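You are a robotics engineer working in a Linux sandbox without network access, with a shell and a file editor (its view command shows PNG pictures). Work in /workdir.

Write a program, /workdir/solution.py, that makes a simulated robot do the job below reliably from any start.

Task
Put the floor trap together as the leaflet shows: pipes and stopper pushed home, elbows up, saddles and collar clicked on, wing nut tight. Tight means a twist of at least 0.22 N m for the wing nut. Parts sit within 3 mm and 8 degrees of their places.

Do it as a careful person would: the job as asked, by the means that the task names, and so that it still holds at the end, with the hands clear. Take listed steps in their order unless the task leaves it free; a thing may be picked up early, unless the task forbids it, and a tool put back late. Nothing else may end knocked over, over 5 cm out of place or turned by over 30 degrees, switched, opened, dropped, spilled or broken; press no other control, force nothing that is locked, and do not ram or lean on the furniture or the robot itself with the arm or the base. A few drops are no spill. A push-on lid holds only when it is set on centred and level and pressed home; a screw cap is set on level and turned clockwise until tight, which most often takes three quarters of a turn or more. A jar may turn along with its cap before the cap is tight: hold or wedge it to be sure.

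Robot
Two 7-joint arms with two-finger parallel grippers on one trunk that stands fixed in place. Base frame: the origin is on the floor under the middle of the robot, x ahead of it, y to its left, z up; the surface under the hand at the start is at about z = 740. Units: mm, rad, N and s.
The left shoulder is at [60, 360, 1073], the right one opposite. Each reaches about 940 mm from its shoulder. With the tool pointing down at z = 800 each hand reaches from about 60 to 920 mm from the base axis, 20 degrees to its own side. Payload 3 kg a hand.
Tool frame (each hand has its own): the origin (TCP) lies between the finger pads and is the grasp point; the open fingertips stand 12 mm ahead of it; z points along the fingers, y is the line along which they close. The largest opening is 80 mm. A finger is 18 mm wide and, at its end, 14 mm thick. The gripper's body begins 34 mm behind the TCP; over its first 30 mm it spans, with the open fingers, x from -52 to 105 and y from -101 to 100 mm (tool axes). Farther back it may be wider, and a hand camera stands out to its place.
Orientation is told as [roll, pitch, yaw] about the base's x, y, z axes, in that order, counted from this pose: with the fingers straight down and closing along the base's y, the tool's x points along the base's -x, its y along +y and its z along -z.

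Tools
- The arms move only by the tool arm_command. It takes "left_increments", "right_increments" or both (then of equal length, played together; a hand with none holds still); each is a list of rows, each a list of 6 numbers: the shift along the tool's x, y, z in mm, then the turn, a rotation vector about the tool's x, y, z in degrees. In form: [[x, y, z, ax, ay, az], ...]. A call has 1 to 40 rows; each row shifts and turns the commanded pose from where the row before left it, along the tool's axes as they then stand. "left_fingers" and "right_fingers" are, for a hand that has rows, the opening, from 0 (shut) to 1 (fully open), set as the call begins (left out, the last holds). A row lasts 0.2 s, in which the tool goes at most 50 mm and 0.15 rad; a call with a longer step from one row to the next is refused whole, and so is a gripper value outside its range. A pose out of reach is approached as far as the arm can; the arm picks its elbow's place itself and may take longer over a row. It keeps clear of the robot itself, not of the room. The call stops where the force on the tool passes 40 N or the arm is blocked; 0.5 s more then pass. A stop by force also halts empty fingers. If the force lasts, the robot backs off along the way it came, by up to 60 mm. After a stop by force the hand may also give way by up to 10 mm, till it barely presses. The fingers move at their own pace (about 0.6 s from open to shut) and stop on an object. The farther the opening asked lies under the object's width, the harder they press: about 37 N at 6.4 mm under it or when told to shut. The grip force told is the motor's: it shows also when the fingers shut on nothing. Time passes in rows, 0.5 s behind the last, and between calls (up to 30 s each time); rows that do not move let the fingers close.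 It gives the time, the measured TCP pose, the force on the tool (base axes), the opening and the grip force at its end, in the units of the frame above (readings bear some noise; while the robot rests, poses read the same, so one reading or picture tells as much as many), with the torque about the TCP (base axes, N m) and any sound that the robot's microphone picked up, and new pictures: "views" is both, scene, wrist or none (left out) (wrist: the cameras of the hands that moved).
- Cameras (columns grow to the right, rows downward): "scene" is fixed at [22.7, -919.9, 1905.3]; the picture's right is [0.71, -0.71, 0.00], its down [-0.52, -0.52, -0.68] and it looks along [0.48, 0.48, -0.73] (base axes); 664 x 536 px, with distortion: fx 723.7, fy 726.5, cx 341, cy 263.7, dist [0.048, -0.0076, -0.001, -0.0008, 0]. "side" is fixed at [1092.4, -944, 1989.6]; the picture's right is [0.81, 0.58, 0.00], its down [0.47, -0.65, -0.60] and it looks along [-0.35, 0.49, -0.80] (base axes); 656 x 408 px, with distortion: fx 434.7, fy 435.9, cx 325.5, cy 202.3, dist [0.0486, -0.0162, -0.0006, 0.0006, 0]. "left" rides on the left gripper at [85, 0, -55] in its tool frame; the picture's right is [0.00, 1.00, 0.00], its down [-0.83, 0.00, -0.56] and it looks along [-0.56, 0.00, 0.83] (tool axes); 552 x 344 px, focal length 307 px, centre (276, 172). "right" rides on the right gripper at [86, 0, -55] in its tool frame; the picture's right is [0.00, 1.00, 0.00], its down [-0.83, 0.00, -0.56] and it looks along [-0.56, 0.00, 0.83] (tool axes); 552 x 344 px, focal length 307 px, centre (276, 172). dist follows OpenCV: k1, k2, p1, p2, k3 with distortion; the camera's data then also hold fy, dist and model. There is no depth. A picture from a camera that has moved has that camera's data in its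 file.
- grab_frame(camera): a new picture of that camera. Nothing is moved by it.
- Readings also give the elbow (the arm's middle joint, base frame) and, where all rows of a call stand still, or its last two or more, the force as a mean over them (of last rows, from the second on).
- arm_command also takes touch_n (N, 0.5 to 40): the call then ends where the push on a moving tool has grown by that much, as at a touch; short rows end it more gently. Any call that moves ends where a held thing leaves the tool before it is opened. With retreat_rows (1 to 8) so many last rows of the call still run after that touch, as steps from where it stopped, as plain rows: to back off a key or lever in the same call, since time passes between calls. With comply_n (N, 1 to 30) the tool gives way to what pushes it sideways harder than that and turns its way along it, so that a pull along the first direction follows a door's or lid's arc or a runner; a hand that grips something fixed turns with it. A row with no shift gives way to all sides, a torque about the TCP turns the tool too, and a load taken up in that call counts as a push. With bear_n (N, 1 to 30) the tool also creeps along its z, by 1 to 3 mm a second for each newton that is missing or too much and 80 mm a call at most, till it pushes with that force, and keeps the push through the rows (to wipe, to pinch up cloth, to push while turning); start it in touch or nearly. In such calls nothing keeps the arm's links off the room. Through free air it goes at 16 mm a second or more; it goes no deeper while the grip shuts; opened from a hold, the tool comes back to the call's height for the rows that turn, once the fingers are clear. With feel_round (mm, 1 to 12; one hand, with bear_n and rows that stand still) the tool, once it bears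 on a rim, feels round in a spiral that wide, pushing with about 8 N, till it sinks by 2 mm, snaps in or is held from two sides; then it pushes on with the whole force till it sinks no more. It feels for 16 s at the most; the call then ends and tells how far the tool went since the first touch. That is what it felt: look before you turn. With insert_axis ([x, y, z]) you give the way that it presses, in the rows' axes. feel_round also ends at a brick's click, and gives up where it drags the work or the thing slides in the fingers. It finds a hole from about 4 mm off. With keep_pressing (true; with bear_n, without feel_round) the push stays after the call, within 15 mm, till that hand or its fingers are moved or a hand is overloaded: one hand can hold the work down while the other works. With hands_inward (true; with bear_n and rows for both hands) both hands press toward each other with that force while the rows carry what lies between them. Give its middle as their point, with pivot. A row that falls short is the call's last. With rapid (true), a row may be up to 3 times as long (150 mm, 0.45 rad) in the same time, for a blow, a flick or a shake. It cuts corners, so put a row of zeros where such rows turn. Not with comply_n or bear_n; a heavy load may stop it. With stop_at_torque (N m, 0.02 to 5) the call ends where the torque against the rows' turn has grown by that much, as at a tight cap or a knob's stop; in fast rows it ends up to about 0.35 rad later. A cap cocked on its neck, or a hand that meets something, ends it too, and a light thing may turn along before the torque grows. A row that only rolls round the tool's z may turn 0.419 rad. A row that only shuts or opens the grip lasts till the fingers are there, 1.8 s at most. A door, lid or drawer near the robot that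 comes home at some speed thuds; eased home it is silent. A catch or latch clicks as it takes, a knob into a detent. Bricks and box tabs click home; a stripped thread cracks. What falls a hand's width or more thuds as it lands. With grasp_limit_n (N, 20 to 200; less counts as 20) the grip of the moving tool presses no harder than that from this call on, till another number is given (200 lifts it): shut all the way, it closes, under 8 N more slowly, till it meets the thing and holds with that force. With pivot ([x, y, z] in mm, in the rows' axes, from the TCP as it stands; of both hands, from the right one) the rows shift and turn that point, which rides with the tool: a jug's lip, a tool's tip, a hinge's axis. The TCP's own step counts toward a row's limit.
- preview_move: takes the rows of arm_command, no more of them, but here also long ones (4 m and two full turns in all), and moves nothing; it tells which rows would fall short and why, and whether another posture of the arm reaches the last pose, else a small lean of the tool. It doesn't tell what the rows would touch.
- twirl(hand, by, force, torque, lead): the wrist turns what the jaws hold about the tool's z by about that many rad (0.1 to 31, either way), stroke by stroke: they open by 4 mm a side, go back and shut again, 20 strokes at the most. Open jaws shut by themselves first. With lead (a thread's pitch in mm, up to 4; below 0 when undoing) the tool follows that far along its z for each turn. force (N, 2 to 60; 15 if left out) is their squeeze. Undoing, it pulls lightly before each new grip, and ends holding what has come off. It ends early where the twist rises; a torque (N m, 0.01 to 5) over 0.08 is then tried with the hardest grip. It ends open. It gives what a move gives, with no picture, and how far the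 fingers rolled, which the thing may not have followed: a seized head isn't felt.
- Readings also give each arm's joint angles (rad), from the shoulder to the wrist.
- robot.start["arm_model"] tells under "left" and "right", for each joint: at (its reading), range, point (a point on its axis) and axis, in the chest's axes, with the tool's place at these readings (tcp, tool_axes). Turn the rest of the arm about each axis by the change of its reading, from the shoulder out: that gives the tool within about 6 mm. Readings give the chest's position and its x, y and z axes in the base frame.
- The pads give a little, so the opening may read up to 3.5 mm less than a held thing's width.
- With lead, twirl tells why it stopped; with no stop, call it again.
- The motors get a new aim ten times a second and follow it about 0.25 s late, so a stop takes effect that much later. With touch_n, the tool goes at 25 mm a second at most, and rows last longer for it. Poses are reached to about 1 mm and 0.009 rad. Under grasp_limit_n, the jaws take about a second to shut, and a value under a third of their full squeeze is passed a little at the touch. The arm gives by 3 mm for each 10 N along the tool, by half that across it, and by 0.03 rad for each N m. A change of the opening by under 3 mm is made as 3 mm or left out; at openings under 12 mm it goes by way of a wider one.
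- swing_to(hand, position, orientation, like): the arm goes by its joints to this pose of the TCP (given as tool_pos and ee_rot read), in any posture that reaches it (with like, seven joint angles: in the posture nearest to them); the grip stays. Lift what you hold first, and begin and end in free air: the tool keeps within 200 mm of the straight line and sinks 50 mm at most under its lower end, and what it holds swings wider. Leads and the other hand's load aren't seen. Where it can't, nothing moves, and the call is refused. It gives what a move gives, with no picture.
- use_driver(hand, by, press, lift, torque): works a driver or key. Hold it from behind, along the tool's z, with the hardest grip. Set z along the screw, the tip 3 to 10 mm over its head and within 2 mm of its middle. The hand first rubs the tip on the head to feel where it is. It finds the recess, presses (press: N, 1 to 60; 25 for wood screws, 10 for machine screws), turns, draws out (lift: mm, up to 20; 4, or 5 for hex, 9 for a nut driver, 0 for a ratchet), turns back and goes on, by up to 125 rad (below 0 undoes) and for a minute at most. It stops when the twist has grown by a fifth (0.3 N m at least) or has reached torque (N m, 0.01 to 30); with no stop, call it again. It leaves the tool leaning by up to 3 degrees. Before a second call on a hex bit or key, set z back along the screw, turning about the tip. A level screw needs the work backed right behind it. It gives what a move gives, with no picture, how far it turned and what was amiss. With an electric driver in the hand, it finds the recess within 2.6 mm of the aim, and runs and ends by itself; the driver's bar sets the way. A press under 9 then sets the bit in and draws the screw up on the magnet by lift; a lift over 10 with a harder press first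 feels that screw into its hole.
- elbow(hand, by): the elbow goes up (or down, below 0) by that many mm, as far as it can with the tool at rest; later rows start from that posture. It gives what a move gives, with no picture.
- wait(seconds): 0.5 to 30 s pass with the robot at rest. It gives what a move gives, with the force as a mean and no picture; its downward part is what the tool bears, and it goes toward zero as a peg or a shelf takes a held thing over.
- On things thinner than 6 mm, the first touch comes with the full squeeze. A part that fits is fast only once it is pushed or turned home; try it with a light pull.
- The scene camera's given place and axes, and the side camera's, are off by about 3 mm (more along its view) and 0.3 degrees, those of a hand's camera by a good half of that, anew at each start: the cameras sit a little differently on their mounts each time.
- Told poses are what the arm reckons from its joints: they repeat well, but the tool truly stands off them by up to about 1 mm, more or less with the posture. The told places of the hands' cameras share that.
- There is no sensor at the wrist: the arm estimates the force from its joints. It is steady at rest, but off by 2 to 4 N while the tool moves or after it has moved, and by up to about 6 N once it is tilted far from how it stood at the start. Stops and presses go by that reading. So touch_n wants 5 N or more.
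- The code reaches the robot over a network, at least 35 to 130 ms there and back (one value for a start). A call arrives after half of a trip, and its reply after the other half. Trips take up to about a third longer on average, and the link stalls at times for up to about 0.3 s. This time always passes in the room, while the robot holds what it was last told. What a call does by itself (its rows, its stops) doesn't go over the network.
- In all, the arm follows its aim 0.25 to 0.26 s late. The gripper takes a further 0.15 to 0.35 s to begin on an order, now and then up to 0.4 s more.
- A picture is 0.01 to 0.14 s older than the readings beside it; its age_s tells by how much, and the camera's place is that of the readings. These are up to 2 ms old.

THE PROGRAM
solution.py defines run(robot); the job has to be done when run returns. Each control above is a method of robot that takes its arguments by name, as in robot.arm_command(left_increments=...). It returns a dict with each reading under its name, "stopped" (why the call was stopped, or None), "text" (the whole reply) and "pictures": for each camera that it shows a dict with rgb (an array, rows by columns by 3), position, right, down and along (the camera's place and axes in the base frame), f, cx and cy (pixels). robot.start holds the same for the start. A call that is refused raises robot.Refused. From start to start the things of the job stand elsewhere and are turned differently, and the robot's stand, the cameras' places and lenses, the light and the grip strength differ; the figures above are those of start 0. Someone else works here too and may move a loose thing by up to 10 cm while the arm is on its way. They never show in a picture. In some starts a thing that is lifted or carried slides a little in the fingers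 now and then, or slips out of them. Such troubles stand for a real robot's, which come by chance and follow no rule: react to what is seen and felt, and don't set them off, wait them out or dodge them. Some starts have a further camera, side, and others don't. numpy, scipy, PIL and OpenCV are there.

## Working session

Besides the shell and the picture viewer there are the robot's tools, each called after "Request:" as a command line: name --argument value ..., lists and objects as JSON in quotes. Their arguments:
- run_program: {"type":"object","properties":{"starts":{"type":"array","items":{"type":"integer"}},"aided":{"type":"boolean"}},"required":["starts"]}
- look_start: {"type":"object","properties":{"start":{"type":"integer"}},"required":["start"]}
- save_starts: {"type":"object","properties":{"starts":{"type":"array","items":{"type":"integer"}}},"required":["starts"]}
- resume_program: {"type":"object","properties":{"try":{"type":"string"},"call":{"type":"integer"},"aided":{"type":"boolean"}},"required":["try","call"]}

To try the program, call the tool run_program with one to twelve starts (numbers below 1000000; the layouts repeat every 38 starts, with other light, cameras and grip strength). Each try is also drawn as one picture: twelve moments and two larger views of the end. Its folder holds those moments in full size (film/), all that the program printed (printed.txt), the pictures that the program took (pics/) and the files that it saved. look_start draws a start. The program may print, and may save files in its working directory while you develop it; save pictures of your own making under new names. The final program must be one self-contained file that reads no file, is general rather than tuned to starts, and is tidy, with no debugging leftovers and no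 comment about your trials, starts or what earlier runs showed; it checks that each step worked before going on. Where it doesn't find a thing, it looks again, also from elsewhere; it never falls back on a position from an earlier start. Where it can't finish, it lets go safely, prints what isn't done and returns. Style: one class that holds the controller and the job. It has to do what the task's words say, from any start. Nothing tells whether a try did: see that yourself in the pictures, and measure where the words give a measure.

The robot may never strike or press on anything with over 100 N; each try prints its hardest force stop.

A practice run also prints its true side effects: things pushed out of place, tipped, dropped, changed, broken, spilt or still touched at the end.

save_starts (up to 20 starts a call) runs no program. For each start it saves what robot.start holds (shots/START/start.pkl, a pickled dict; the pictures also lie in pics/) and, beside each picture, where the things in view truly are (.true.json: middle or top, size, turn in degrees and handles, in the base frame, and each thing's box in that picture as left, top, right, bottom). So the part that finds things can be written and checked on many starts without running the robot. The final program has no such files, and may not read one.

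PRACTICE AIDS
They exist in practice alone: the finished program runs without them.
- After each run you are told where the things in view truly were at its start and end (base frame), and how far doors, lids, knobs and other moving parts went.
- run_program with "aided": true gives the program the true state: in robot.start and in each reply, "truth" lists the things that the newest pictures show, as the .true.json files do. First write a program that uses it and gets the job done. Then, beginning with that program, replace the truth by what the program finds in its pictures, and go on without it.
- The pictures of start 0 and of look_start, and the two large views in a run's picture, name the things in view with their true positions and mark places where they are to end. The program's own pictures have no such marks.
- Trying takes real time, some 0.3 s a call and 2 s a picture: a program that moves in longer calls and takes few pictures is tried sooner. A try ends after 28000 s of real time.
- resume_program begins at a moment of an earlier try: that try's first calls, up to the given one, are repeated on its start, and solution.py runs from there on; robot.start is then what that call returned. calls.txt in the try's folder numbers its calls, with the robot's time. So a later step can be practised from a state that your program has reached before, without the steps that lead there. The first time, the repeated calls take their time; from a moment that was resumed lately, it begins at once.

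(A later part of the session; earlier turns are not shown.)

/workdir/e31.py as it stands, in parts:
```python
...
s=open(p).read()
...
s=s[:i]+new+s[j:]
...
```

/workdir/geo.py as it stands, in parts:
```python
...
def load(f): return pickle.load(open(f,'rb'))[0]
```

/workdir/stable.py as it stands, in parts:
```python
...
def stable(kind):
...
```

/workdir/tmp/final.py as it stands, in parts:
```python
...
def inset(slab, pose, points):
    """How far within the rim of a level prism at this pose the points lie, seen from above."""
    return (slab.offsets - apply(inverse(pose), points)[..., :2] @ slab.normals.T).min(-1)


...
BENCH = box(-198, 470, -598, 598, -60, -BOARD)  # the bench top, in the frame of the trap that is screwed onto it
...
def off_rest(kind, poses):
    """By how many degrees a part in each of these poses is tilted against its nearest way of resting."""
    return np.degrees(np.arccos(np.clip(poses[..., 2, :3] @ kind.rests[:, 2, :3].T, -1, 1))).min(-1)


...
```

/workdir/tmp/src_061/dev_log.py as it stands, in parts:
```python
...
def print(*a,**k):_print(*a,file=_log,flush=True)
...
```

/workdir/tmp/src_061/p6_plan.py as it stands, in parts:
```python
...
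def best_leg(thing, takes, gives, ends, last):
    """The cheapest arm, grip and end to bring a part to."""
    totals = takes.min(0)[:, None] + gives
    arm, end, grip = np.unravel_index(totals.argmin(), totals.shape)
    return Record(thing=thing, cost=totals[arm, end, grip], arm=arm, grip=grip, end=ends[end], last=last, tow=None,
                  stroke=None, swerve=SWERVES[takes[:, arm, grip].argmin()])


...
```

```bash
cd /workdir && grep -n "suppress(" src/p[1-7]*.py; grep -n "def righting" -A16 src/p*.py | head -30; sed -n 1,60p t42.py
```

```text
src/p7_job.py:157:            with suppress(self.robot.Refused):
src/p7_job.py:179:            with suppress(Setback):
src/p7_job.py:722:            with suppress(Setback):
src/p7_job.py:725:            with suppress(Setback):
src/p7_job.py:758:            with suppress(Setback):
src/p6_plan.py:292:def righting(chains, thing, takes, trap, ground):
src/p6_plan.py-293-    """The leg that tips a fallen part as far towards a way of resting as one grip allows."""
src/p6_plan.py-294-    kind, up = thing.kind, thing.pose[2, :3]
src/p6_plan.py-295-    for share in (0.85, 0.7, 0.55, 0.4, 0):
src/p6_plan.py-296-        ups = [apply(turn(unit(np.cross(up, aim) + 1e-6 * Y), share * angle(up, aim)), up)
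src/p6_plan.py-297-               for aim in kind.lies[:, 2, :3]]
src/p6_plan.py-298-        stops = free_stops(kind, trap, ground, [lie(kind, tipped) for tipped in ups], 6)
src/p6_plan.py-299-        holds = np.array([holding_costs(chain, kind, stops, np.isfinite(take), ground)
src/p6_plan.py-300-                          for chain, take in zip(chains, takes.min(0))])
src/p6_plan.py-301-        leg = best_leg(thing, takes, holds + np.c_[off_rest(kind, stops)] / 10, stops, False)
src/p6_plan.py-302-        if leg.cost < 40:
src/p6_plan.py-303-            break
src/p6_plan.py-304-    return leg
src/p6_plan.py-305-
src/p6_plan.py-306-
src/p6_plan.py-307-def hauling(chains, ring, thing, ground):
src/p6_plan.py-308-    """Where to set a ring over a part, and by how much to draw it then so that a hand gets at the part."""
# t42.py kind n [pose index list]: mock recovery of fallen parts, from real states of runs 027
from t39 import *
import io,contextlib,re,copy
from scipy.spatial import ConvexHull
ST=pickle.load(open('tmp/stable.pkl','rb'));HULL={}
def hull(n):
    if n not in HULL:
        k=KINDS[n];lo,hi=k.points.min(0),k.points.max(0);P=np.random.default_rng(0).uniform(lo,hi,(60000,3));com=P[distance(k.solids,P)<0].mean(0)
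        Q=outline(k.solids,1000*Z,2)[0]-com;HULL[n]=Q[ConvexHull(Q).vertices]
    return HULL[n]
def topple(n,pose):
    k=KINDS[n];Q=hull(n);u=u0=pose[2,:3];rng=np.random.default_rng(0)
    for s in np.geomspace(.03,.002,400):
        T=unit(u+s*rng.standard_normal((12,3)));T[0]=u;u=T[(-T@Q.T).max(1).argmin()]
    if angle(u,u0)<4:return pose
    floor=apply(pose,k.points)[:,2].min();mid=middle_of(k,pose);R=pose@turn(unit(np.cross(u,u0)),angle(u,u0))
    R=shift(*(mid-middle_of(k,R))[:2],floor-apply(R,k.points)[:,2].min())@R;tw=R@k.twins;return tw[off_rest(k,tw).argmin()]
def set_down(self,arm,pose):
    arm.held.pose=topple(arm.held.name,pose);self.line+='[t%.0f]'%off_rest(arm.held.kind,arm.held.pose) if arm.held.pose is not pose else '';arm.held=None
Mock.set_down=set_down
def states(name):
    out=[]
    for d in sorted(glob.glob('runs/044_*')):
        for m in re.finditer(r'#(\d+) t\d+ TAKE %s .*home'%name,open(d+'/log.txt').read()):
            if glob.glob(d+'/state_%s.pkl'%m[1]):out.append(d[5:]+'/state_%s.pkl'%m[1])
    return out
def case(name,u,seed):
    rng=np.random.default_rng(seed);S=states(name);m=mock(S[rng.integers(len(S))]);g=m.goals[0];k=g.kind;m.fixed0=m.fixed
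    th=m.last if m.last is not None and m.last.name==name and m.last.loose else m.loose(g.seats[0,:3,3],name)[0];ground=m.map_without(th)
    for _ in range(500):
        p=th.pose[:3,3]+rng.uniform(0,1)*(g.seats[0,:3,3]-th.pose[:3,3])+rng.normal(0,40,3)
        P=shift(p[0],p[1],TABLE)@turn(Z,rng.uniform(0,360))@lie(k,u);pts=apply(P,k.points);e=inset(KINDS['trap'].solids[0],m.trap,pts)
        if e.min()>0:P=shift(z=BOARD)@P;pts=apply(P,k.points)
        elif e.max()>0:continue
        if headroom(ground,pts,0).min()>-1.6 and inset(BENCH,m.trap,pts).min()>0:break
    tw=P@k.twins;th.pose=tw[off_rest(k,tw).argmin()];m.line+=' @%s'%(inverse(m.trap)@P)[:2,3].round().astype(int);m.th=th;return m
if __name__=='__main__':
    name,n=sys.argv[1],int(sys.argv[2]);V=len(sys.argv)>4
    for i in eval(sys.argv[3]):
        u=ST[name][i][0];ok=0;t0=time.time()
        for seed in range(n):
            m=case(name,u,seed)
            try:
                for _ in range(8):
                    if m.advance(m.goals[0]):ok+=1;break
                else:m.line+=' LOOP'
                if V or 'LOOP' in m.line:print('   ',seed,m.line[4:260])
            except Impasse as e:print('   ',seed,m.line[4:200],'IMPASSE')
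        print(name,u.round(2),'%d/%d'%(ok,n),'t%.0f'%(time.time()-t0),flush=True)
```

```bash
cd /workdir && python3 - <<'E'
import re
p='src/p6_plan.py';s=open(p).read()
old="""        leg = best_leg(thing, takes, holds + np.c_[off_rest(kind, stops)] / 10, stops, False)
"""
new="""        risks = off_rest(kind, stops) / 10 + np.interp(inset(BENCH, trap, stops[:, :3, 3]), (70, 180), (4, 0))
        leg = best_leg(thing, takes, holds + np.c_[risks], stops, False)
"""
assert old in s;open(p,'w').write(s.replace(old,new))
p='src/p7_job.py';L=open(p).read().split('\n')
for n in (722,725,758):
    assert 'with suppress(Setback):' in L[n-1];L[n-1]=L[n-1].replace('suppress(Setback)','suppress(Setback, self.robot.Refused)')
open(p,'w').write('\n'.join(L))
E
cat build.sh; sed -n 1,12p t39.py; python3 - <<'E'
import pickle
ST=pickle.load(open('/workdir/tmp/stable.pkl','rb'))
for k,v in ST.items():print(k,[(x[0].round(2).tolist(),)+tuple(round(float(y),2) for y in x[1:2]) for x in v][:8])
E
```

```text
#!/bin/bash
# build.sh [resume_run call] ; STOP=name DROP="[('bung',lean,roll,h)]"
cd /workdir; cat src/p[1-7]*.py src/dev_log.py > solution.py
if [ -n "$1" ]; then echo "RESUME=('$1',$2)" >> solution.py; else echo "RESUME=None" >> solution.py; fi
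echo "POP=${POP:-0}" >> solution.py; echo "STOP='$STOP'" >> solution.py; echo "DROP=${DROP:-[]}" >> solution.py; python3 -c "import ast;ast.parse(open('solution.py').read())"
from t10 import *
from lab import _U
def mock(f):
    m=M.__new__(Mock);S=load_state(f);vars(m).update(vars(S));G=leaflet_steps()[-len(m.goals):]
    for g in G:g.seats,g.way=m.trap@g.seats,m.trap[:3,:3]@g.way
    m.goals=G;m.popped=False;[setattr(t,"stops",getattr(t,"stops",0)) for t in m.things];m.line=f;m.legs=0;m.take_stock=lambda:None;m.readings={};return m
if __name__=='__main__':
    m=mock('025_start30/state_98.pkl');print(m.things[0].pose[:3,3]-m.trap[:3,3],heading(m.things[0].pose[:3,1]))
    th=min((t for t in m.things if t.name=='saddle'),key=lambda t:norm(t.pose[:2,3]-m.trap[:2,3]-(175,0)));col=m.loose(m.trap[:3,3],'collar')[0];ring=col.kind
    diag(m,'take',th.kind,th.pose[None],m.map_without(th))
    others=m.loose(middle_of(th.kind,th.pose))[1:4];print([(o.name,o.pose[:2,3].round()) for o in others])
    for wo in [[]]+[[o] for o in others]+[others]:
lid [([0.0, -0.0, -1.0], 82.0), ([-0.0, 0.0, 1.0], 68.0)]
branch [([0.0, 1.0, 0.0], 66.0), ([0.0, -1.0, -0.0], 57.0), ([0.06, 0.0, 1.0], 19.0), ([0.4, -0.03, -0.92], 6.0), ([1.0, 0.0, 0.0], 1.0), ([-0.92, 0.0, 0.4], 1.0)]
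outlet [([0.05, 0.99, -0.16], 138.0), ([-1.0, -0.0, 0.0], 8.0), ([1.0, 0.0, -0.0], 4.0)]
stopper [([-0.0, 1.0, 0.0], 114.0), ([-1.0, -0.0, -0.0], 23.0), ([1.0, 0.0, -0.0], 13.0)]
collar [([-0.0, -0.0, -1.0], 64.0), ([0.0, -0.0, 1.0], 48.0), ([-0.15, 0.99, -0.0], 38.0)]
baffle [([1.0, 0.0, 0.0], 150.0)]
bung [([-0.0, 0.66, -0.75], 49.0), ([0.0, -0.0, 1.0], 42.0), ([-0.87, 0.0, -0.49], 11.0), ([0.0, 0.0, -1.0], 11.0), ([-0.19, 0.93, 0.31], 7.0), ([0.95, -0.05, 0.31], 6.0), ([0.54, -0.78, 0.31], 6.0), ([0.81, -0.5, 0.31], 5.0)]
saddle [([1.0, -0.0, -0.03], 128.0), ([-0.0, -0.8, -0.6], 9.0), ([0.0, 0.0, 1.0], 7.0), ([-0.0, -0.0, -1.0], 6.0)]
nut [([0.0, -0.78, -0.63], 41.0), ([0.0, -0.0, 1.0], 33.0), ([-0.33, 0.94, 0.0], 21.0), ([-0.33, -0.94, -0.0], 20.0), ([0.11, 0.99, 0.0], 19.0), ([-0.11, 0.99, -0.0], 12.0), ([0.0, -0.0, -1.0], 4.0)]
```

```bash
cd /workdir && export OMP_NUM_THREADS=1 && ./build.sh && (timeout 500 python3 t42.py collar 3 "[0]" v > tmp/a.txt 2>&1 & timeout 500 python3 t42.py bung 3 "[0,3]" v > tmp/b.txt 2>&1; wait); cat tmp/a.txt tmp/b.txt; cat src/p[1-7]*.py > solution.py; cp solution.py tmp/final.py; awk 'length>120' solution.py | wc -l; python3 -c "import solution"
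```

```text
    0 start122/state_546.pkl @[ 177 -322] col:r34(0>72)b[t180] col:l31(49>49)b[t90] col:l29(45>50)B col:l3(20>20)h4.0
    1 start117/state_621.pkl @[ 155 -433] col:r34(19>79)b[t90] col:l42(40>40)Bb col:l18(50>40)Bh4.9
    2 start122/state_546.pkl @[ 129 -411] col:r32(29>69)b[t90] col:l42(40>40)Bb col:l18(50>40)Bh4.9
collar [-0. -0. -1.] 3/3 t161
    0 start122/state_471.pkl @[ 68 267] bun:r1(0>0)h0.9
    1 start116/state_597.pkl @[-137    2] bun:r18(35>64)s0,6,-0.5[t0] bun:r1(4>4)h1.7
    2 start122/state_471.pkl @[ 71 267] bun:r1(0>0)h0.9
bung [-0.    0.66 -0.75] 3/3 t27
    0 start122/state_471.pkl @[ 63 258] bun:r1(0>0)h0.9
    1 start116/state_597.pkl @[-138   13] bun:l25(9>62)s-8,0,0.0[t139] bun:r17(28>68)s0,0,1.0[t0] bun:r1(4>4)h1.7
    2 start122/state_471.pkl @[ 67 277] bun:r1(0>0)h0.9
bung [ 0.  0. -1.] 3/3 t84
0
```

```bash
cd /workdir && cat src/p[1-7]*.py | cmp - solution.py && echo "clean build in place" && wc -l solution.py && ls runs | tail -4
```

```text
clean build in place
1893 solution.py
058_start148
059_start148
060_start148
fake143
```

Request:
run_program --starts '[160,161,162,163,164,165,166,167,168,169]'

```text
start 160: the program ran to its end; ended at 1336 s after 750 calls; force stops 1, the hardest at 51 N; side effects: none; picture: runs/061_start160/film.png
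truly, at the start (base frame, mm): test bung middle [550.0, 183.0, 756.0], turned 33.0 degrees; test bung middle [819.0, -31.0, 756.0], turned 156.0 degrees; test bung middle [679.0, 212.0, 756.0], turned -7.0 degrees; siphon baffle middle [731.0, -355.0, 787.0], turned -90.0 degrees; sealing lid middle [644.0, -552.0, 752.0], turned -97.0 degrees; inlet branch middle [506.0, 297.0, 777.0], turned -179.0 degrees; pipe saddle middle [615.0, -398.0, 748.0], turned -179.0 degrees; inlet branch middle [586.0, 341.0, 777.0], turned 172.0 degrees; pipe saddle middle [494.0, -276.0, 769.0], turned 71.0 degrees; inlet branch middle [662.0, 333.0, 777.0], turned 179.0 degrees; pipe saddle middle [679.0, -287.0, 769.0], turned -94.0 degrees; blanking stopper middle [825.0, 193.0, 763.0], turned -156.0 degrees; outlet pipe middle [768.0, 295.0, 772.0], turned -180.0 degrees; riser collar middle [852.0, -528.0, 759.0], turned 96.0 degrees; wing nut middle [523.0, -465.0, 750.0], turned 18.0 degrees
truly, at the end (base frame, mm): test bung middle [519.0, -172.0, 831.0], turned 90.0 degrees; test bung middle [694.0, -229.0, 831.0], turned -90.0 degrees; test bung middle [694.0, 68.0, 831.0], turned 91.0 degrees; siphon baffle middle [669.0, -80.0, 830.0], turned 90.0 degrees; sealing lid middle [645.0, -80.0, 892.0], turned 111.0 degrees; inlet branch middle [682.0, -194.0, 791.0], turned 18.0 degrees; pipe saddle middle [562.0, -141.0, 784.0], turned -144.0 degrees; inlet branch middle [548.0, -150.0, 791.0], turned -54.0 degrees; pipe saddle middle [677.0, 18.0, 784.0], turned 72.0 degrees; inlet branch middle [682.0, 33.0, 791.0], turned 162.0 degrees; pipe saddle middle [677.0, -178.0, 784.0], turned -72.0 degrees; blanking stopper middle [580.0, -33.0, 777.0], turned -126.0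 degrees; outlet pipe middle [754.0, -80.0, 814.0], turned 90.0 degrees; riser collar middle [645.0, -80.0, 868.0], turned 135.0 degrees; wing nut middle [645.0, -80.0, 915.0], turned 7.0 degrees
The floor trap is put together.

start 161: the program ran to its end; ended at 1441 s after 776 calls; force stops 0; side effects: none; picture: runs/061_start161/film.png
truly, at the start (base frame, mm): test bung middle [571.0, 256.0, 756.0], turned -92.0 degrees; test bung middle [899.0, 392.0, 756.0], turned 173.0 degrees; test bung middle [814.0, 137.0, 756.0], turned 56.0 degrees; siphon baffle middle [731.0, -255.0, 787.0], turned -90.0 degrees; sealing lid middle [638.0, -447.0, 752.0], turned -88.0 degrees; inlet branch middle [517.0, 387.0, 777.0], turned -175.0 degrees; pipe saddle middle [534.0, -463.0, 748.0], turned -163.0 degrees; inlet branch middle [605.0, 372.0, 777.0], turned -180.0 degrees; pipe saddle middle [911.0, -248.0, 748.0], turned -9.0 degrees; inlet branch middle [691.0, 397.0, 777.0], turned 178.0 degrees; pipe saddle middle [817.0, -98.0, 748.0], turned -146.0 degrees; blanking stopper middle [786.0, 267.0, 763.0], turned 176.0 degrees; outlet pipe middle [768.0, 395.0, 772.0], turned -180.0 degrees; riser collar middle [786.0, -479.0, 759.0], turned -14.0 degrees; wing nut middle [668.0, -243.0, 750.0], turned 112.0 degrees
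truly, at the end (base frame, mm): test bung middle [693.0, 168.0, 831.0], turned -89.0 degrees; test bung middle [519.0, -72.0, 831.0], turned -88.0 degrees; test bung middle [694.0, -129.0, 832.0], turned 89.0 degrees; siphon baffle middle [669.0, 20.0, 830.0], turned 90.0 degrees; sealing lid middle [646.0, 20.0, 892.0], turned -28.0 degrees; inlet branch middle [548.0, -50.0, 791.0], turned -54.0 degrees; pipe saddle middle [562.0, -41.0, 784.0], turned -144.0 degrees; inlet branch middle [682.0, -94.0, 791.0], turned 18.0 degrees; pipe saddle middle [677.0, 118.0, 784.0], turned -108.0 degrees; inlet branch middle [682.0, 133.0, 791.0], turned 162.0 degrees; pipe saddle middle [677.0, -78.0, 784.0], turned -72.0 degrees; blanking stopper middle [580.0, 67.0, 777.0], turned -126.0 degrees; outlet pipe middle [754.0, 20.0, 814.0], turned 90.0 degrees; riser collar middle [645.0, 20.0, 868.0], turned 5.0 degrees; wing nut middle [645.0, 20.0, 915.0], turned 44.0 degrees
The floor trap is put together.

start 162: the program ran to its end; ended at 2039 s after 1052 calls; force stops 0; side effects: none; picture: runs/061_start162/film.png
truly, at the start (base frame, mm): test bung middle [577.0, 231.0, 756.0], turned -179.0 degrees; test bung middle [862.0, 122.0, 756.0], turned 45.0 degrees; test bung middle [900.0, 340.0, 756.0], turned -6.0 degrees; siphon baffle middle [781.0, -305.0, 787.0], turned -90.0 degrees; sealing lid middle [677.0, -436.0, 752.0], turned -97.0 degrees; inlet branch middle [559.0, 338.0, 777.0], turned -175.0 degrees; pipe saddle middle [554.0, -294.0, 748.0], turned 141.0 degrees; inlet branch middle [639.0, 388.0, 777.0], turned 172.0 degrees; pipe saddle middle [556.0, -428.0, 748.0], turned 17.0 degrees; inlet branch middle [643.0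, 225.0, 777.0], turned -179.0 degrees; pipe saddle middle [838.0, -62.0, 769.0], turned 16.0 degrees; blanking stopper middle [802.0, 247.0, 763.0], turned 154.0 degrees; outlet pipe middle [818.0, 344.0, 772.0], turned -180.0 degrees; riser collar middle [898.0, -459.0, 759.0], turned -106.0 degrees; wing nut middle [643.0, -312.0, 750.0], turned -77.0 degrees
truly, at the end (base frame, mm): test bung middle [743.0, 118.0, 832.0], turned 90.0 degrees; test bung middle [743.0, -179.0, 831.0], turned -90.0 degrees; test bung middle [569.0, -122.0, 831.0], turned 90.0 degrees; siphon baffle middle [719.0, -30.0, 830.0], turned 90.0 degrees; sealing lid middle [696.0, -30.0, 892.0], turned -145.0 degrees; inlet branch middle [732.0, 83.0, 791.0], turned 162.0 degrees; pipe saddle middle [727.0, 68.0, 784.0], turned 72.0 degrees; inlet branch middle [598.0, -100.0, 791.0], turned -54.0 degrees; pipe saddle middle [612.0, -91.0, 784.0], turned -144.0 degrees; inlet branch middle [732.0, -144.0, 791.0], turned 18.0 degrees; pipe saddle middle [727.0, -128.0, 784.0], turned 108.0 degrees; blanking stopper middle [630.0, 17.0, 777.0], turned -126.0 degrees; outlet pipe middle [804.0, -30.0, 814.0], turned -90.0 degrees; riser collar middle [695.0, -30.0, 868.0], turned -148.0 degrees; wing nut middle [695.0, -30.0, 915.0], turned -12.0 degrees
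Trying again: the outlet slipped out of the fingers.
Trying again: the saddle slipped out of the fingers.
Trying again: the saddle slipped out of the fingers.
Trying again: the lid is not where it was.
The floor trap is put together.

start 163: the program ran to its end; ended at 1512 s after 799 calls; force stops 0; side effects: none; picture: runs/061_start163/film.png
truly, at the start (base frame, mm): test bung middle [827.0, 73.0, 756.0], turned -2.0 degrees; test bung middle [533.0, 195.0, 756.0], turned -50.0 degrees; test bung middle [671.0, 199.0, 756.0], turned 169.0 degrees; siphon baffle middle [731.0, -355.0, 787.0], turned -90.0 degrees; sealing lid middle [610.0, -486.0, 752.0], turned -93.0 degrees; inlet branch middle [486.0, 308.0, 777.0], turned -179.0 degrees; pipe saddle middle [512.0, -329.0, 748.0], turned 161.0 degrees; inlet branch middle [569.0, 310.0, 777.0], turned 168.0 degrees; pipe saddle middle [664.0, -353.0, 748.0], turned -165.0 degrees; inlet branch middle [664.0, 318.0, 777.0], turned -167.0 degrees; pipe saddle middle [511.0, -613.0, 748.0], turned -37.0 degrees; blanking stopper middle [860.0, 155.0, 763.0], turned -151.0 degrees; outlet pipe middle [768.0, 295.0, 772.0], turned -180.0 degrees; riser collar middle [832.0, -510.0, 759.0], turned 23.0 degrees; wing nut middle [673.0, -600.0, 750.0], turned 41.0 degrees
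truly, at the end (base frame, mm): test bung middle [693.0, -229.0, 831.0], turned -89.0 degrees; test bung middle [519.0, -172.0, 831.0], turned -90.0 degrees; test bung middle [693.0, 68.0, 831.0], turned 88.0 degrees; siphon baffle middle [669.0, -81.0, 830.0], turned 90.0 degrees; sealing lid middle [644.0, -80.0, 892.0], turned -96.0 degrees; inlet branch middle [548.0, -150.0, 791.0], turned -54.0 degrees; pipe saddle middle [677.0, 18.0, 784.0], turned 72.0 degrees; inlet branch middle [682.0, 33.0, 791.0], turned 162.0 degrees; pipe saddle middle [677.0, -178.0, 784.0], turned -72.0 degrees; inlet branch middle [682.0, -194.0, 791.0], turned 18.0 degrees; pipe saddle middle [562.0, -141.0, 784.0], turned -144.0 degrees; blanking stopper middle [580.0, -33.0, 777.0], turned -126.0 degrees; outlet pipe middle [754.0, -80.0, 814.0], turned 90.0 degrees; riser collar middle [645.0, -80.0, 868.0], turned 140.0 degrees; wing nut middle [645.0, -80.0, 915.0], turned 96.0 degrees
Trying again: the saddle is not where it was.
The floor trap is put together.

start 164: the program ran to its end; ended at 1471 s after 811 calls; force stops 1, the hardest at 40 N; side effects: none; picture: runs/061_start164/film.png
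truly, at the start (base frame, mm): test bung middle [521.0, 288.0, 756.0], turned -14.0 degrees; test bung middle [704.0, 309.0, 756.0], turned 170.0 degrees; test bung middle [908.0, 464.0, 756.0], turned -31.0 degrees; siphon baffle middle [781.0, -205.0, 787.0], turned -90.0 degrees; sealing lid middle [671.0, -356.0, 752.0], turned -82.0 degrees; inlet branch middle [557.0, 396.0, 777.0], turned 175.0 degrees; pipe saddle middle [553.0, -298.0, 748.0], turned -168.0 degrees; inlet branch middle [644.0, 463.0, 777.0], turned -169.0 degrees; pipe saddle middle [855.0, -184.0, 748.0], turned 165.0 degrees; inlet branch middle [730.0, 451.0, 777.0], turned 171.0 degrees; pipe saddle middle [677.0, -197.0, 748.0], turned 120.0 degrees; blanking stopper middle [778.0, 342.0, 763.0], turned 164.0 degrees; outlet pipe middle [818.0, 444.0, 772.0], turned -180.0 degrees; riser collar middle [930.0, -309.0, 759.0], turned 176.0 degrees; wing nut middle [558.0, -431.0, 750.0], turned -150.0 degrees
truly, at the end (base frame, mm): test bung middle [744.0, 218.0, 831.0], turned 87.0 degrees; test bung middle [744.0, -79.0, 832.0], turned 91.0 degrees; test bung middle [569.0, -22.0, 832.0], turned -90.0 degrees; siphon baffle middle [719.0, 70.0, 830.0], turned 90.0 degrees; sealing lid middle [695.0, 70.0, 892.0], turned 156.0 degrees; inlet branch middle [732.0, -44.0, 791.0], turned 18.0 degrees; pipe saddle middle [612.0, 9.0, 784.0], turned 36.0 degrees; inlet branch middle [598.0, 0.0, 791.0], turned -54.0 degrees; pipe saddle middle [727.0, 168.0, 784.0], turned -108.0 degrees; inlet branch middle [732.0, 183.0, 791.0], turned 162.0 degrees; pipe saddle middle [727.0, -28.0, 784.0], turned -72.0 degrees; blanking stopper middle [630.0, 117.0, 777.0], turned -126.0 degrees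; outlet pipe middle [804.0, 70.0, 814.0], turned 90.0 degrees; riser collar middle [695.0, 70.0, 868.0], turned 174.0 degrees; wing nut middle [695.0, 70.0, 915.0], turned -163.0 degrees
Trying again: the saddle is not where it was.
The floor trap is put together.

start 165: the program ran to its end; ended at 1506 s after 820 calls; force stops 0; side effects: none; picture: runs/061_start165/film.png
truly, at the start (base frame, mm): test bung middle [524.0, 227.0, 756.0], turned -101.0 degrees; test bung middle [604.0, 172.0, 756.0], turned -77.0 degrees; test bung middle [830.0, 55.0, 756.0], turned -44.0 degrees; siphon baffle middle [731.0, -355.0, 787.0], turned -90.0 degrees; sealing lid middle [558.0, -517.0, 752.0], turned 149.0 degrees; inlet branch middle [511.0, 344.0, 777.0], turned 174.0 degrees; pipe saddle middle [589.0, -319.0, 748.0], turned -79.0 degrees; inlet branch middle [596.0, 284.0, 777.0], turned -179.0 degrees; pipe saddle middle [459.0, -297.0, 748.0], turned -136.0 degrees; inlet branch middle [685.0, 261.0, 777.0], turned -169.0 degrees; pipe saddle middle [824.0, -222.0, 769.0], turned 173.0 degrees; blanking stopper middle [767.0, 192.0, 763.0], turned 164.0 degrees; outlet pipe middle [768.0, 295.0, 772.0], turned -180.0 degrees; riser collar middle [736.0, -553.0, 759.0], turned 116.0 degrees; wing nut middle [602.0, -383.0, 750.0], turned -177.0 degrees
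truly, at the end (base frame, mm): test bung middle [519.0, -172.0, 831.0], turned -92.0 degrees; test bung middle [694.0, 68.0, 831.0], turned -90.0 degrees; test bung middle [693.0, -229.0, 831.0], turned -90.0 degrees; siphon baffle middle [669.0, -80.0, 830.0], turned 90.0 degrees; sealing lid middle [645.0, -80.0, 892.0], turned 177.0 degrees; inlet branch middle [548.0, -150.0, 791.0], turned -54.0 degrees; pipe saddle middle [677.0, 18.0, 784.0], turned 72.0 degrees; inlet branch middle [682.0, 33.0, 791.0], turned 162.0 degrees; pipe saddle middle [562.0, -141.0, 784.0], turned -144.0 degrees; inlet branch middle [682.0, -194.0, 791.0], turned 18.0 degrees; pipe saddle middle [677.0, -178.0, 784.0], turned -72.0 degrees; outlet pipe middle [754.0, -80.0, 814.0], turned 90.0 degrees; riser collar middle [645.0, -80.0, 868.0], turned -86.0 degrees; wing nut middle [645.0, -80.0, 915.0], turned 11.0 degrees
Trying again: the outlet is not where it was.
The floor trap is put together.

start 166: the program ran to its end; ended at 1436 s after 826 calls; force stops 0; side effects: none; picture: runs/061_start166/film.png
truly, at the start (base frame, mm): test bung middle [611.0, 168.0, 756.0], turned -165.0 degrees; test bung middle [776.0, 92.0, 756.0], turned -121.0 degrees; test bung middle [794.0, -70.0, 756.0], turned 111.0 degrees; siphon baffle middle [731.0, -355.0, 787.0], turned -90.0 degrees; sealing lid middle [630.0, -575.0, 752.0], turned -34.0 degrees; inlet branch middle [519.0, 284.0, 777.0], turned -171.0 degrees; pipe saddle middle [488.0, -573.0, 748.0], turned -73.0 degrees; inlet branch middle [604.0, 337.0, 777.0], turned 178.0 degrees; pipe saddle middle [840.0, -356.0, 748.0], turned 177.0 degrees; inlet branch middle [685.0, 274.0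, 777.0], turned -177.0 degrees; pipe saddle middle [635.0, -397.0, 748.0], turned -71.0 degrees; blanking stopper middle [728.0, 165.0, 763.0], turned 167.0 degrees; outlet pipe middle [768.0, 295.0, 772.0], turned -180.0 degrees; riser collar middle [871.0, -502.0, 759.0], turned 38.0 degrees; wing nut middle [564.0, -468.0, 750.0], turned -176.0 degrees
truly, at the end (base frame, mm): test bung middle [519.0, -172.0, 832.0], turned -90.0 degrees; test bung middle [692.0, 69.0, 831.0], turned 89.0 degrees; test bung middle [694.0, -228.0, 831.0], turned -91.0 degrees; siphon baffle middle [669.0, -81.0, 830.0], turned 90.0 degrees; sealing lid middle [645.0, -80.0, 892.0], turned 53.0 degrees; inlet branch middle [682.0, 33.0, 791.0], turned 162.0 degrees; pipe saddle middle [562.0, -141.0, 784.0], turned -144.0 degrees; inlet branch middle [548.0, -150.0, 791.0], turned -54.0 degrees; pipe saddle middle [677.0, 18.0, 784.0], turned 72.0 degrees; inlet branch middle [682.0, -194.0, 791.0], turned 18.0 degrees; pipe saddle middle [677.0, -178.0, 784.0], turned -72.0 degrees; blanking stopper middle [580.0, -33.0, 777.0], turned -126.0 degrees; outlet pipe middle [754.0, -80.0, 814.0], turned 90.0 degrees; riser collar middle [645.0, -80.0, 868.0], turned 75.0 degrees; wing nut middle [645.0, -80.0, 915.0], turned -83.0 degrees
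The floor trap is put together.

start 167: the program ran to its end; ended at 1608 s after 591 calls; force stops 1, the hardest at 40 N; side effects: none; picture: runs/061_start167/film.png
truly, at the start (base frame, mm): test bung middle [682.0, 226.0, 756.0], turned -101.0 degrees; test bung middle [594.0, 220.0, 756.0], turned -50.0 degrees; test bung middle [807.0, 89.0, 756.0], turned -120.0 degrees; siphon baffle middle [732.0, -305.0, 787.0], turned -90.0 degrees; sealing lid middle [645.0, -541.0, 752.0], turned 171.0 degrees; inlet branch middle [515.0, 304.0, 777.0], turned -177.0 degrees; pipe saddle middle [632.0, -336.0, 748.0], turned -129.0 degrees; inlet branch middle [587.0, 361.0, 777.0], turned -176.0 degrees; pipe saddle middle [877.0, -314.0, 748.0], turned 39.0 degrees; inlet branch middle [689.0, 362.0, 777.0], turned -176.0 degrees; pipe saddle middle [821.0, -164.0, 748.0], turned -139.0 degrees; blanking stopper middle [823.0, 226.0, 763.0], turned -174.0 degrees; outlet pipe middle [768.0, 345.0, 772.0], turned -180.0 degrees; riser collar middle [885.0, -477.0, 759.0], turned 177.0 degrees; wing nut middle [529.0, -305.0, 750.0], turned -41.0 degrees
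truly, at the end (base frame, mm): test bung middle [682.0, 226.0, 756.0], turned -101.0 degrees; test bung middle [594.0, 220.0, 756.0], turned -50.0 degrees; test bung middle [807.0, 89.0, 756.0], turned -120.0 degrees; siphon baffle middle [669.0, -30.0, 830.0], turned 90.0 degrees; sealing lid middle [645.0, -541.0, 752.0], turned 171.0 degrees; inlet branch middle [699.0, 85.0, 775.0], turned 99.0 degrees; pipe saddle middle [632.0, -336.0, 748.0], turned -129.0 degrees; inlet branch middle [587.0, 361.0, 777.0], turned -176.0 degrees; pipe saddle middle [877.0, -314.0, 748.0], turned 39.0 degrees; inlet branch middle [689.0, 362.0, 777.0], turned -176.0 degrees; pipe saddle middle [821.0, -164.0, 748.0], turned -139.0 degrees; blanking stopper middle [580.0, 17.0, 777.0], turned -126.0 degrees; outlet pipe middle [754.0, -30.0, 814.0], turned 90.0 degrees; riser collar middle [885.0, -477.0, 759.0], turned 177.0 degrees; wing nut middle [529.0, -305.0, 750.0], turned -41.0 degrees
Trying again: the branch slipped out of the fingers.
Stopping: the branch could not be fitted.
Not done: branch, branch, branch, saddle, saddle, saddle, bung, bung, bung, collar, lid, nut

start 168: the program ran to its end; ended at 1994 s after 1043 calls; force stops 0; side effects: none; picture: runs/061_start168/film.png
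truly, at the start (base frame, mm): test bung middle [637.0, 316.0, 756.0], turned -109.0 degrees; test bung middle [840.0, 145.0, 756.0], turned 17.0 degrees; test bung middle [846.0, 219.0, 756.0], turned -67.0 degrees; siphon baffle middle [781.0, -205.0, 787.0], turned -90.0 degrees; sealing lid middle [669.0, -430.0, 752.0], turned 164.0 degrees; inlet branch middle [538.0, 473.0, 777.0], turned 173.0 degrees; pipe saddle middle [565.0, -280.0, 748.0], turned -116.0 degrees; inlet branch middle [634.0, 433.0, 777.0], turned -167.0 degrees; pipe saddle middle [887.0, -137.0, 748.0], turned -11.0 degrees; inlet branch middle [728.0, 388.0, 777.0], turned 171.0 degrees; pipe saddle middle [552.0, -432.0, 748.0], turned 31.0 degrees; blanking stopper middle [828.0, 309.0, 763.0], turned -164.0 degrees; outlet pipe middle [818.0, 444.0, 772.0], turned -180.0 degrees; riser collar middle [951.0, -341.0, 759.0], turned -67.0 degrees; wing nut middle [631.0, -181.0, 750.0], turned -115.0 degrees
truly, at the end (base frame, mm): test bung middle [744.0, 218.0, 831.0], turned -88.0 degrees; test bung middle [569.0, -22.0, 831.0], turned 91.0 degrees; test bung middle [744.0, -79.0, 832.0], turned -88.0 degrees; siphon baffle middle [719.0, 70.0, 830.0], turned -90.0 degrees; sealing lid middle [694.0, 70.0, 892.0], turned 164.0 degrees; inlet branch middle [598.0, 0.0, 791.0], turned -54.0 degrees; pipe saddle middle [727.0, 168.0, 784.0], turned 72.0 degrees; inlet branch middle [732.0, 183.0, 791.0], turned 162.0 degrees; pipe saddle middle [727.0, -28.0, 784.0], turned -72.0 degrees; inlet branch middle [732.0, -44.0, 791.0], turned 18.0 degrees; pipe saddle middle [612.0, 9.0, 784.0], turned 36.0 degrees; blanking stopper middle [630.0, 117.0, 777.0], turned -126.0 degrees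; outlet pipe middle [804.0, 70.0, 814.0], turned 90.0 degrees; riser collar middle [695.0, 70.0, 868.0], turned -68.0 degrees; wing nut middle [695.0, 70.0, 915.0], turned -77.0 degrees
Trying again: the bung slipped out of the fingers.
Trying again: the left hand did not get through.
Trying again: the left hand did not get through.
Trying again: the stopper slipped out of the fingers.
Trying again: the bung slipped out of the fingers.
The floor trap is put together.

start 169: the program ran to its end; ended at 2307 s after 1226 calls; force stops 0; side effects: none; picture: runs/061_start169/film.png
truly, at the start (base frame, mm): test bung middle [526.0, 236.0, 756.0], turned -96.0 degrees; test bung middle [820.0, 81.0, 756.0], turned -5.0 degrees; test bung middle [734.0, 228.0, 756.0], turned 86.0 degrees; siphon baffle middle [731.0, -305.0, 787.0], turned -90.0 degrees; sealing lid middle [591.0, -491.0, 752.0], turned -108.0 degrees; inlet branch middle [519.0, 356.0, 777.0], turned -168.0 degrees; pipe saddle middle [539.0, -273.0, 748.0], turned -134.0 degrees; inlet branch middle [603.0, 307.0, 777.0], turned 175.0 degrees; pipe saddle middle [875.0, -271.0, 748.0], turned 60.0 degrees; inlet branch middle [681.0, 337.0, 777.0], turned -177.0 degrees; pipe saddle middle [465.0, -473.0, 748.0], turned 174.0 degrees; blanking stopper middle [801.0, 200.0, 763.0], turned -174.0 degrees; outlet pipe middle [768.0, 345.0, 772.0], turned -180.0 degrees; riser collar middle [892.0, -433.0, 759.0], turned 73.0 degrees; wing nut middle [529.0, -360.0, 750.0], turned -58.0 degrees
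truly, at the end (base frame, mm): test bung middle [519.0, -122.0, 832.0], turned -90.0 degrees; test bung middle [694.0, -179.0, 832.0], turned -91.0 degrees; test bung middle [693.0, 118.0, 831.0], turned -90.0 degrees; siphon baffle middle [669.0, -30.0, 830.0], turned 90.0 degrees; sealing lid middle [645.0, -30.0, 892.0], turned 103.0 degrees; inlet branch middle [548.0, -100.0, 791.0], turned -54.0 degrees; pipe saddle middle [677.0, -128.0, 784.0], turned -72.0 degrees; inlet branch middle [682.0, -144.0, 791.0], turned 18.0 degrees; pipe saddle middle [677.0, 68.0, 784.0], turned 72.0 degrees; inlet branch middle [682.0, 83.0, 791.0], turned 162.0 degrees; pipe saddle middle [562.0, -91.0, 784.0], turned 36.0 degrees; blanking stopper middle [580.0, 17.0, 777.0], turned -126.0 degrees; outlet pipe middle [754.0, -30.0, 814.0], turned 90.0 degrees; riser collar middle [645.0, -30.0, 868.0], turned 114.0 degrees; wing nut middle [645.0, -30.0, 915.0], turned 163.0 degrees
Trying again: the outlet slipped out of the fingers.
Trying again: the outlet slipped out of the fingers.
Trying again: the branch slipped out of the fingers.
Trying again: the saddle is not where it was.
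Trying again: the saddle is not where it was.
The floor trap is put together.
```

View /workdir/runs/061_start165/film.png

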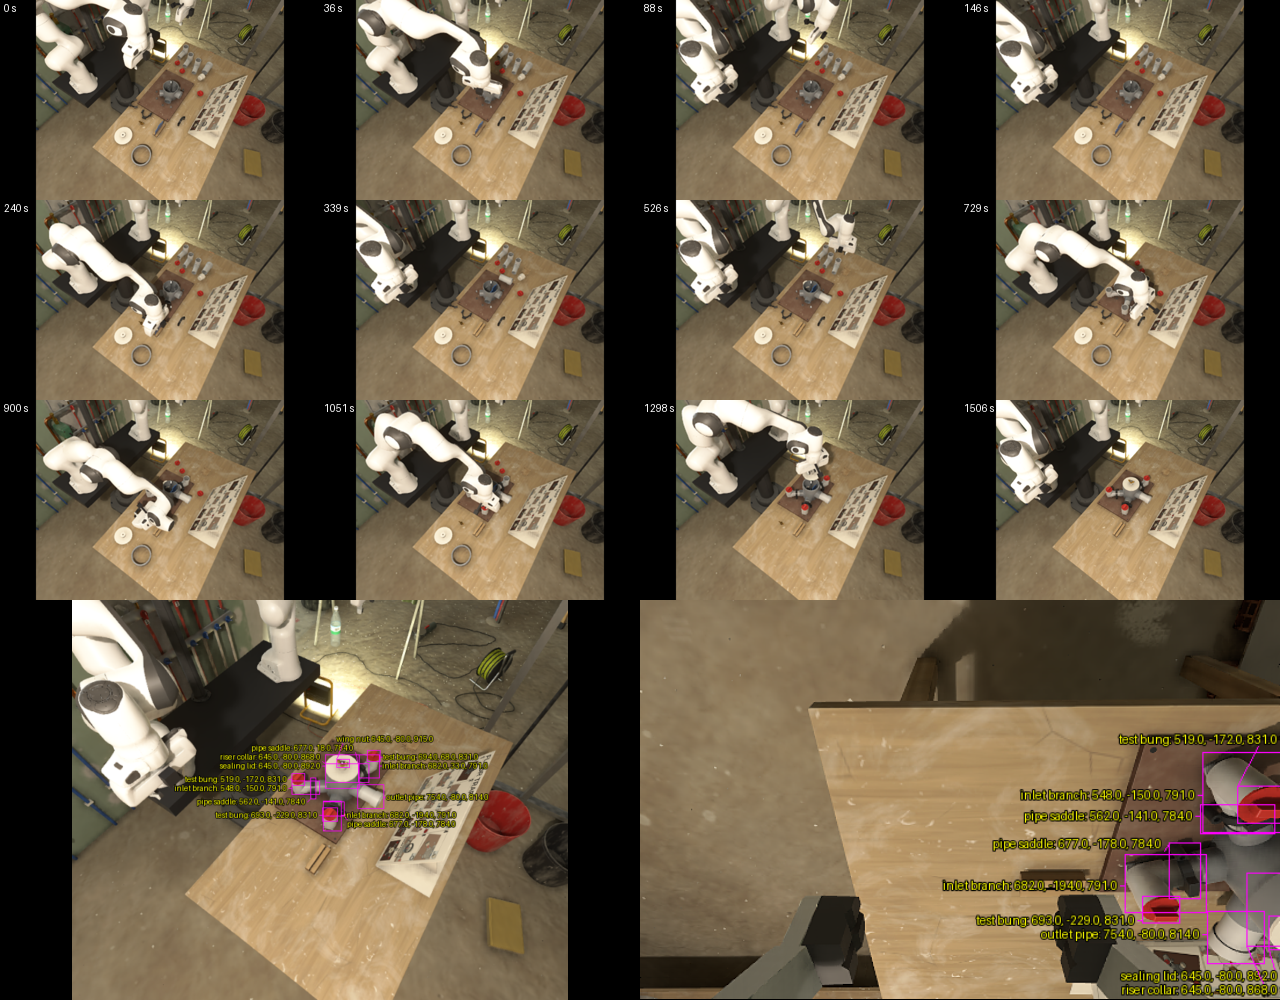

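View /workdir/runs/061_start167/film.png

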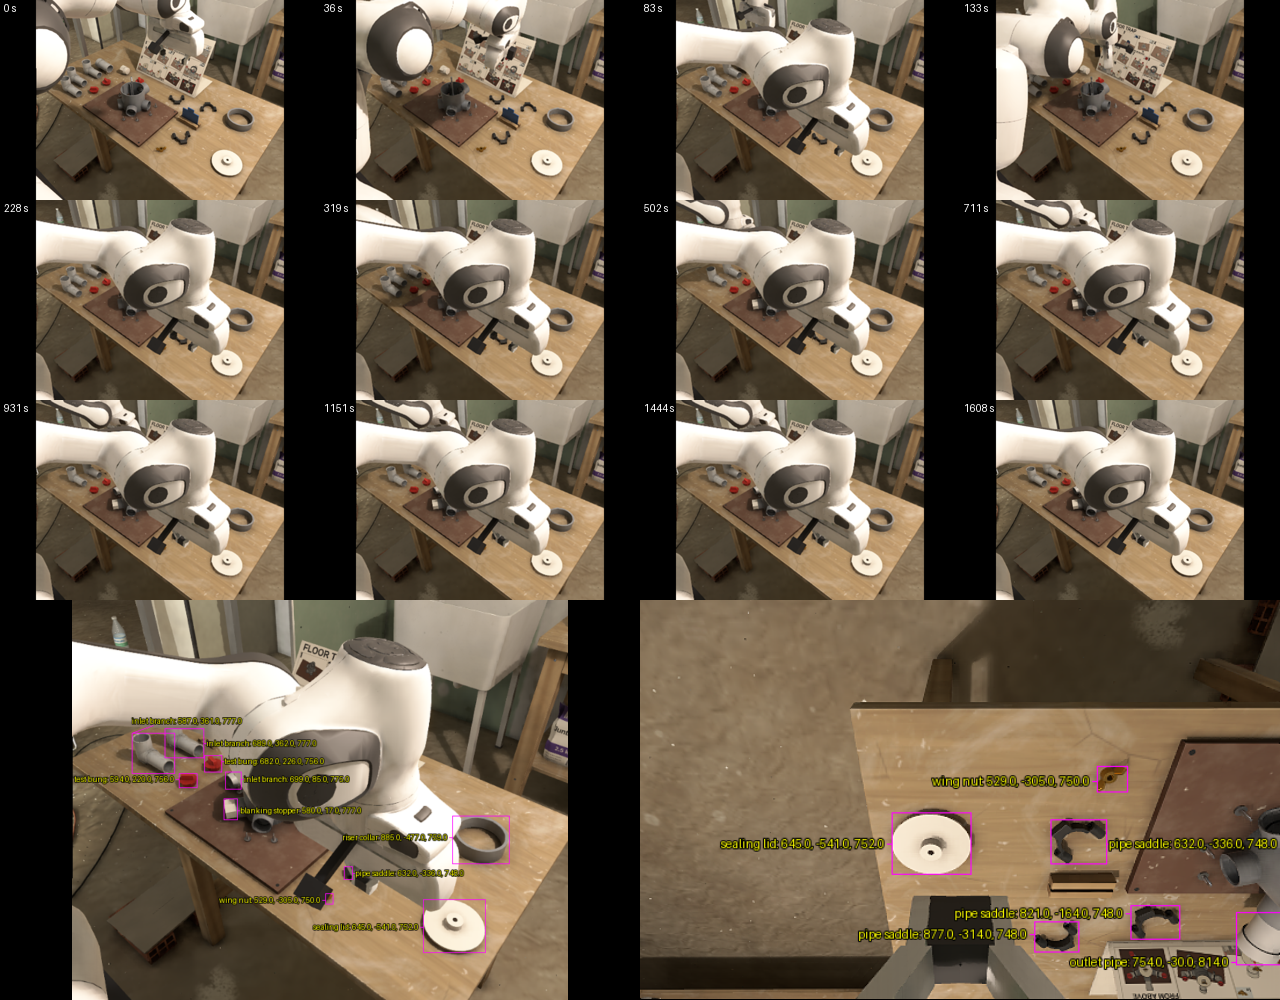

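```bash
cd /workdir; ls runs/061_start167 runs/061_start167/film; ls runs/061_start167/pics | wc -l; head -c 1500 runs/061_start167/calls.txt; cp solution.py tmp/sol_061.py; rm -rf tmp/src_061b; cp -r src tmp/src_061b
```

```text
runs/061_start167:
calls.txt
film
film.png
pics
printed.txt
solution.py

runs/061_start167/film:
00_0s.png
01_36s.png
02_83s.png
03_133s.png
04_228s.png
05_319s.png
06_502s.png
07_711s.png
08_931s.png
09_1151s.png
10_1444s.png
11_1608s.png
230
1 4.2 s arm_command
2 5.4 s swing_to
3 6.2 s arm_command
4 10.3 s arm_command
5 11.5 s swing_to
6 12.3 s arm_command
7 16.4 s arm_command
8 17.2 s arm_command
9 17.2 s grab_frame
10 21.4 s arm_command
11 22.2 s arm_command
12 22.3 s grab_frame
13 26.4 s arm_command
14 27.8 s swing_to
15 28.6 s arm_command
16 28.6 s grab_frame
17 36.2 s arm_command
18 37.0 s arm_command
19 37.0 s grab_frame
20 41.2 s arm_command
21 42.0 s arm_command
22 42.0 s grab_frame
23 46.2 s arm_command
24 47.0 s arm_command
25 47.0 s grab_frame
26 51.2 s arm_command
27 52.5 s swing_to
28 53.3 s arm_command
29 57.5 s arm_command
30 58.3 s arm_command
31 58.4 s grab_frame
32 62.5 s arm_command
33 63.3 s arm_command
34 63.3 s grab_frame
35 67.6 s arm_command
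36 69.0 s swing_to
37 69.8 s arm_command
38 69.8 s grab_frame
39 77.4 s arm_command
40 78.2 s arm_command
41 78.2 s grab_frame
42 82.4 s arm_command
43 83.2 s arm_command
44 83.2 s grab_frame
45 87.4 s arm_command
46 88.1 s arm_command
47 88.2 s grab_frame
48 92.4 s arm_command
49 93.7 s swing_to
50 94.5 s arm_command
51 109.0 s arm_command
52 110.6 s swing_to
53 111.3 s arm_command
54 111.4 s grab_frame
55 115.7 s arm_command
56 116.5 s arm_command
57 116.5 s grab_frame
58 120.7 s arm_command
59 121.5 s arm_command
60 121.5 s grab_frame
61 125.7 s arm_command
62 126.9 s swing_to
63 127.6 s arm_command
64 127.7 s grab_frame
65 131.8 s arm_command
66 132.6 s arm_command
67 132.7 s grab_frame
68 136.8 s arm_command
69 138.1 s swing_to
70 138.8 s arm_comm
```

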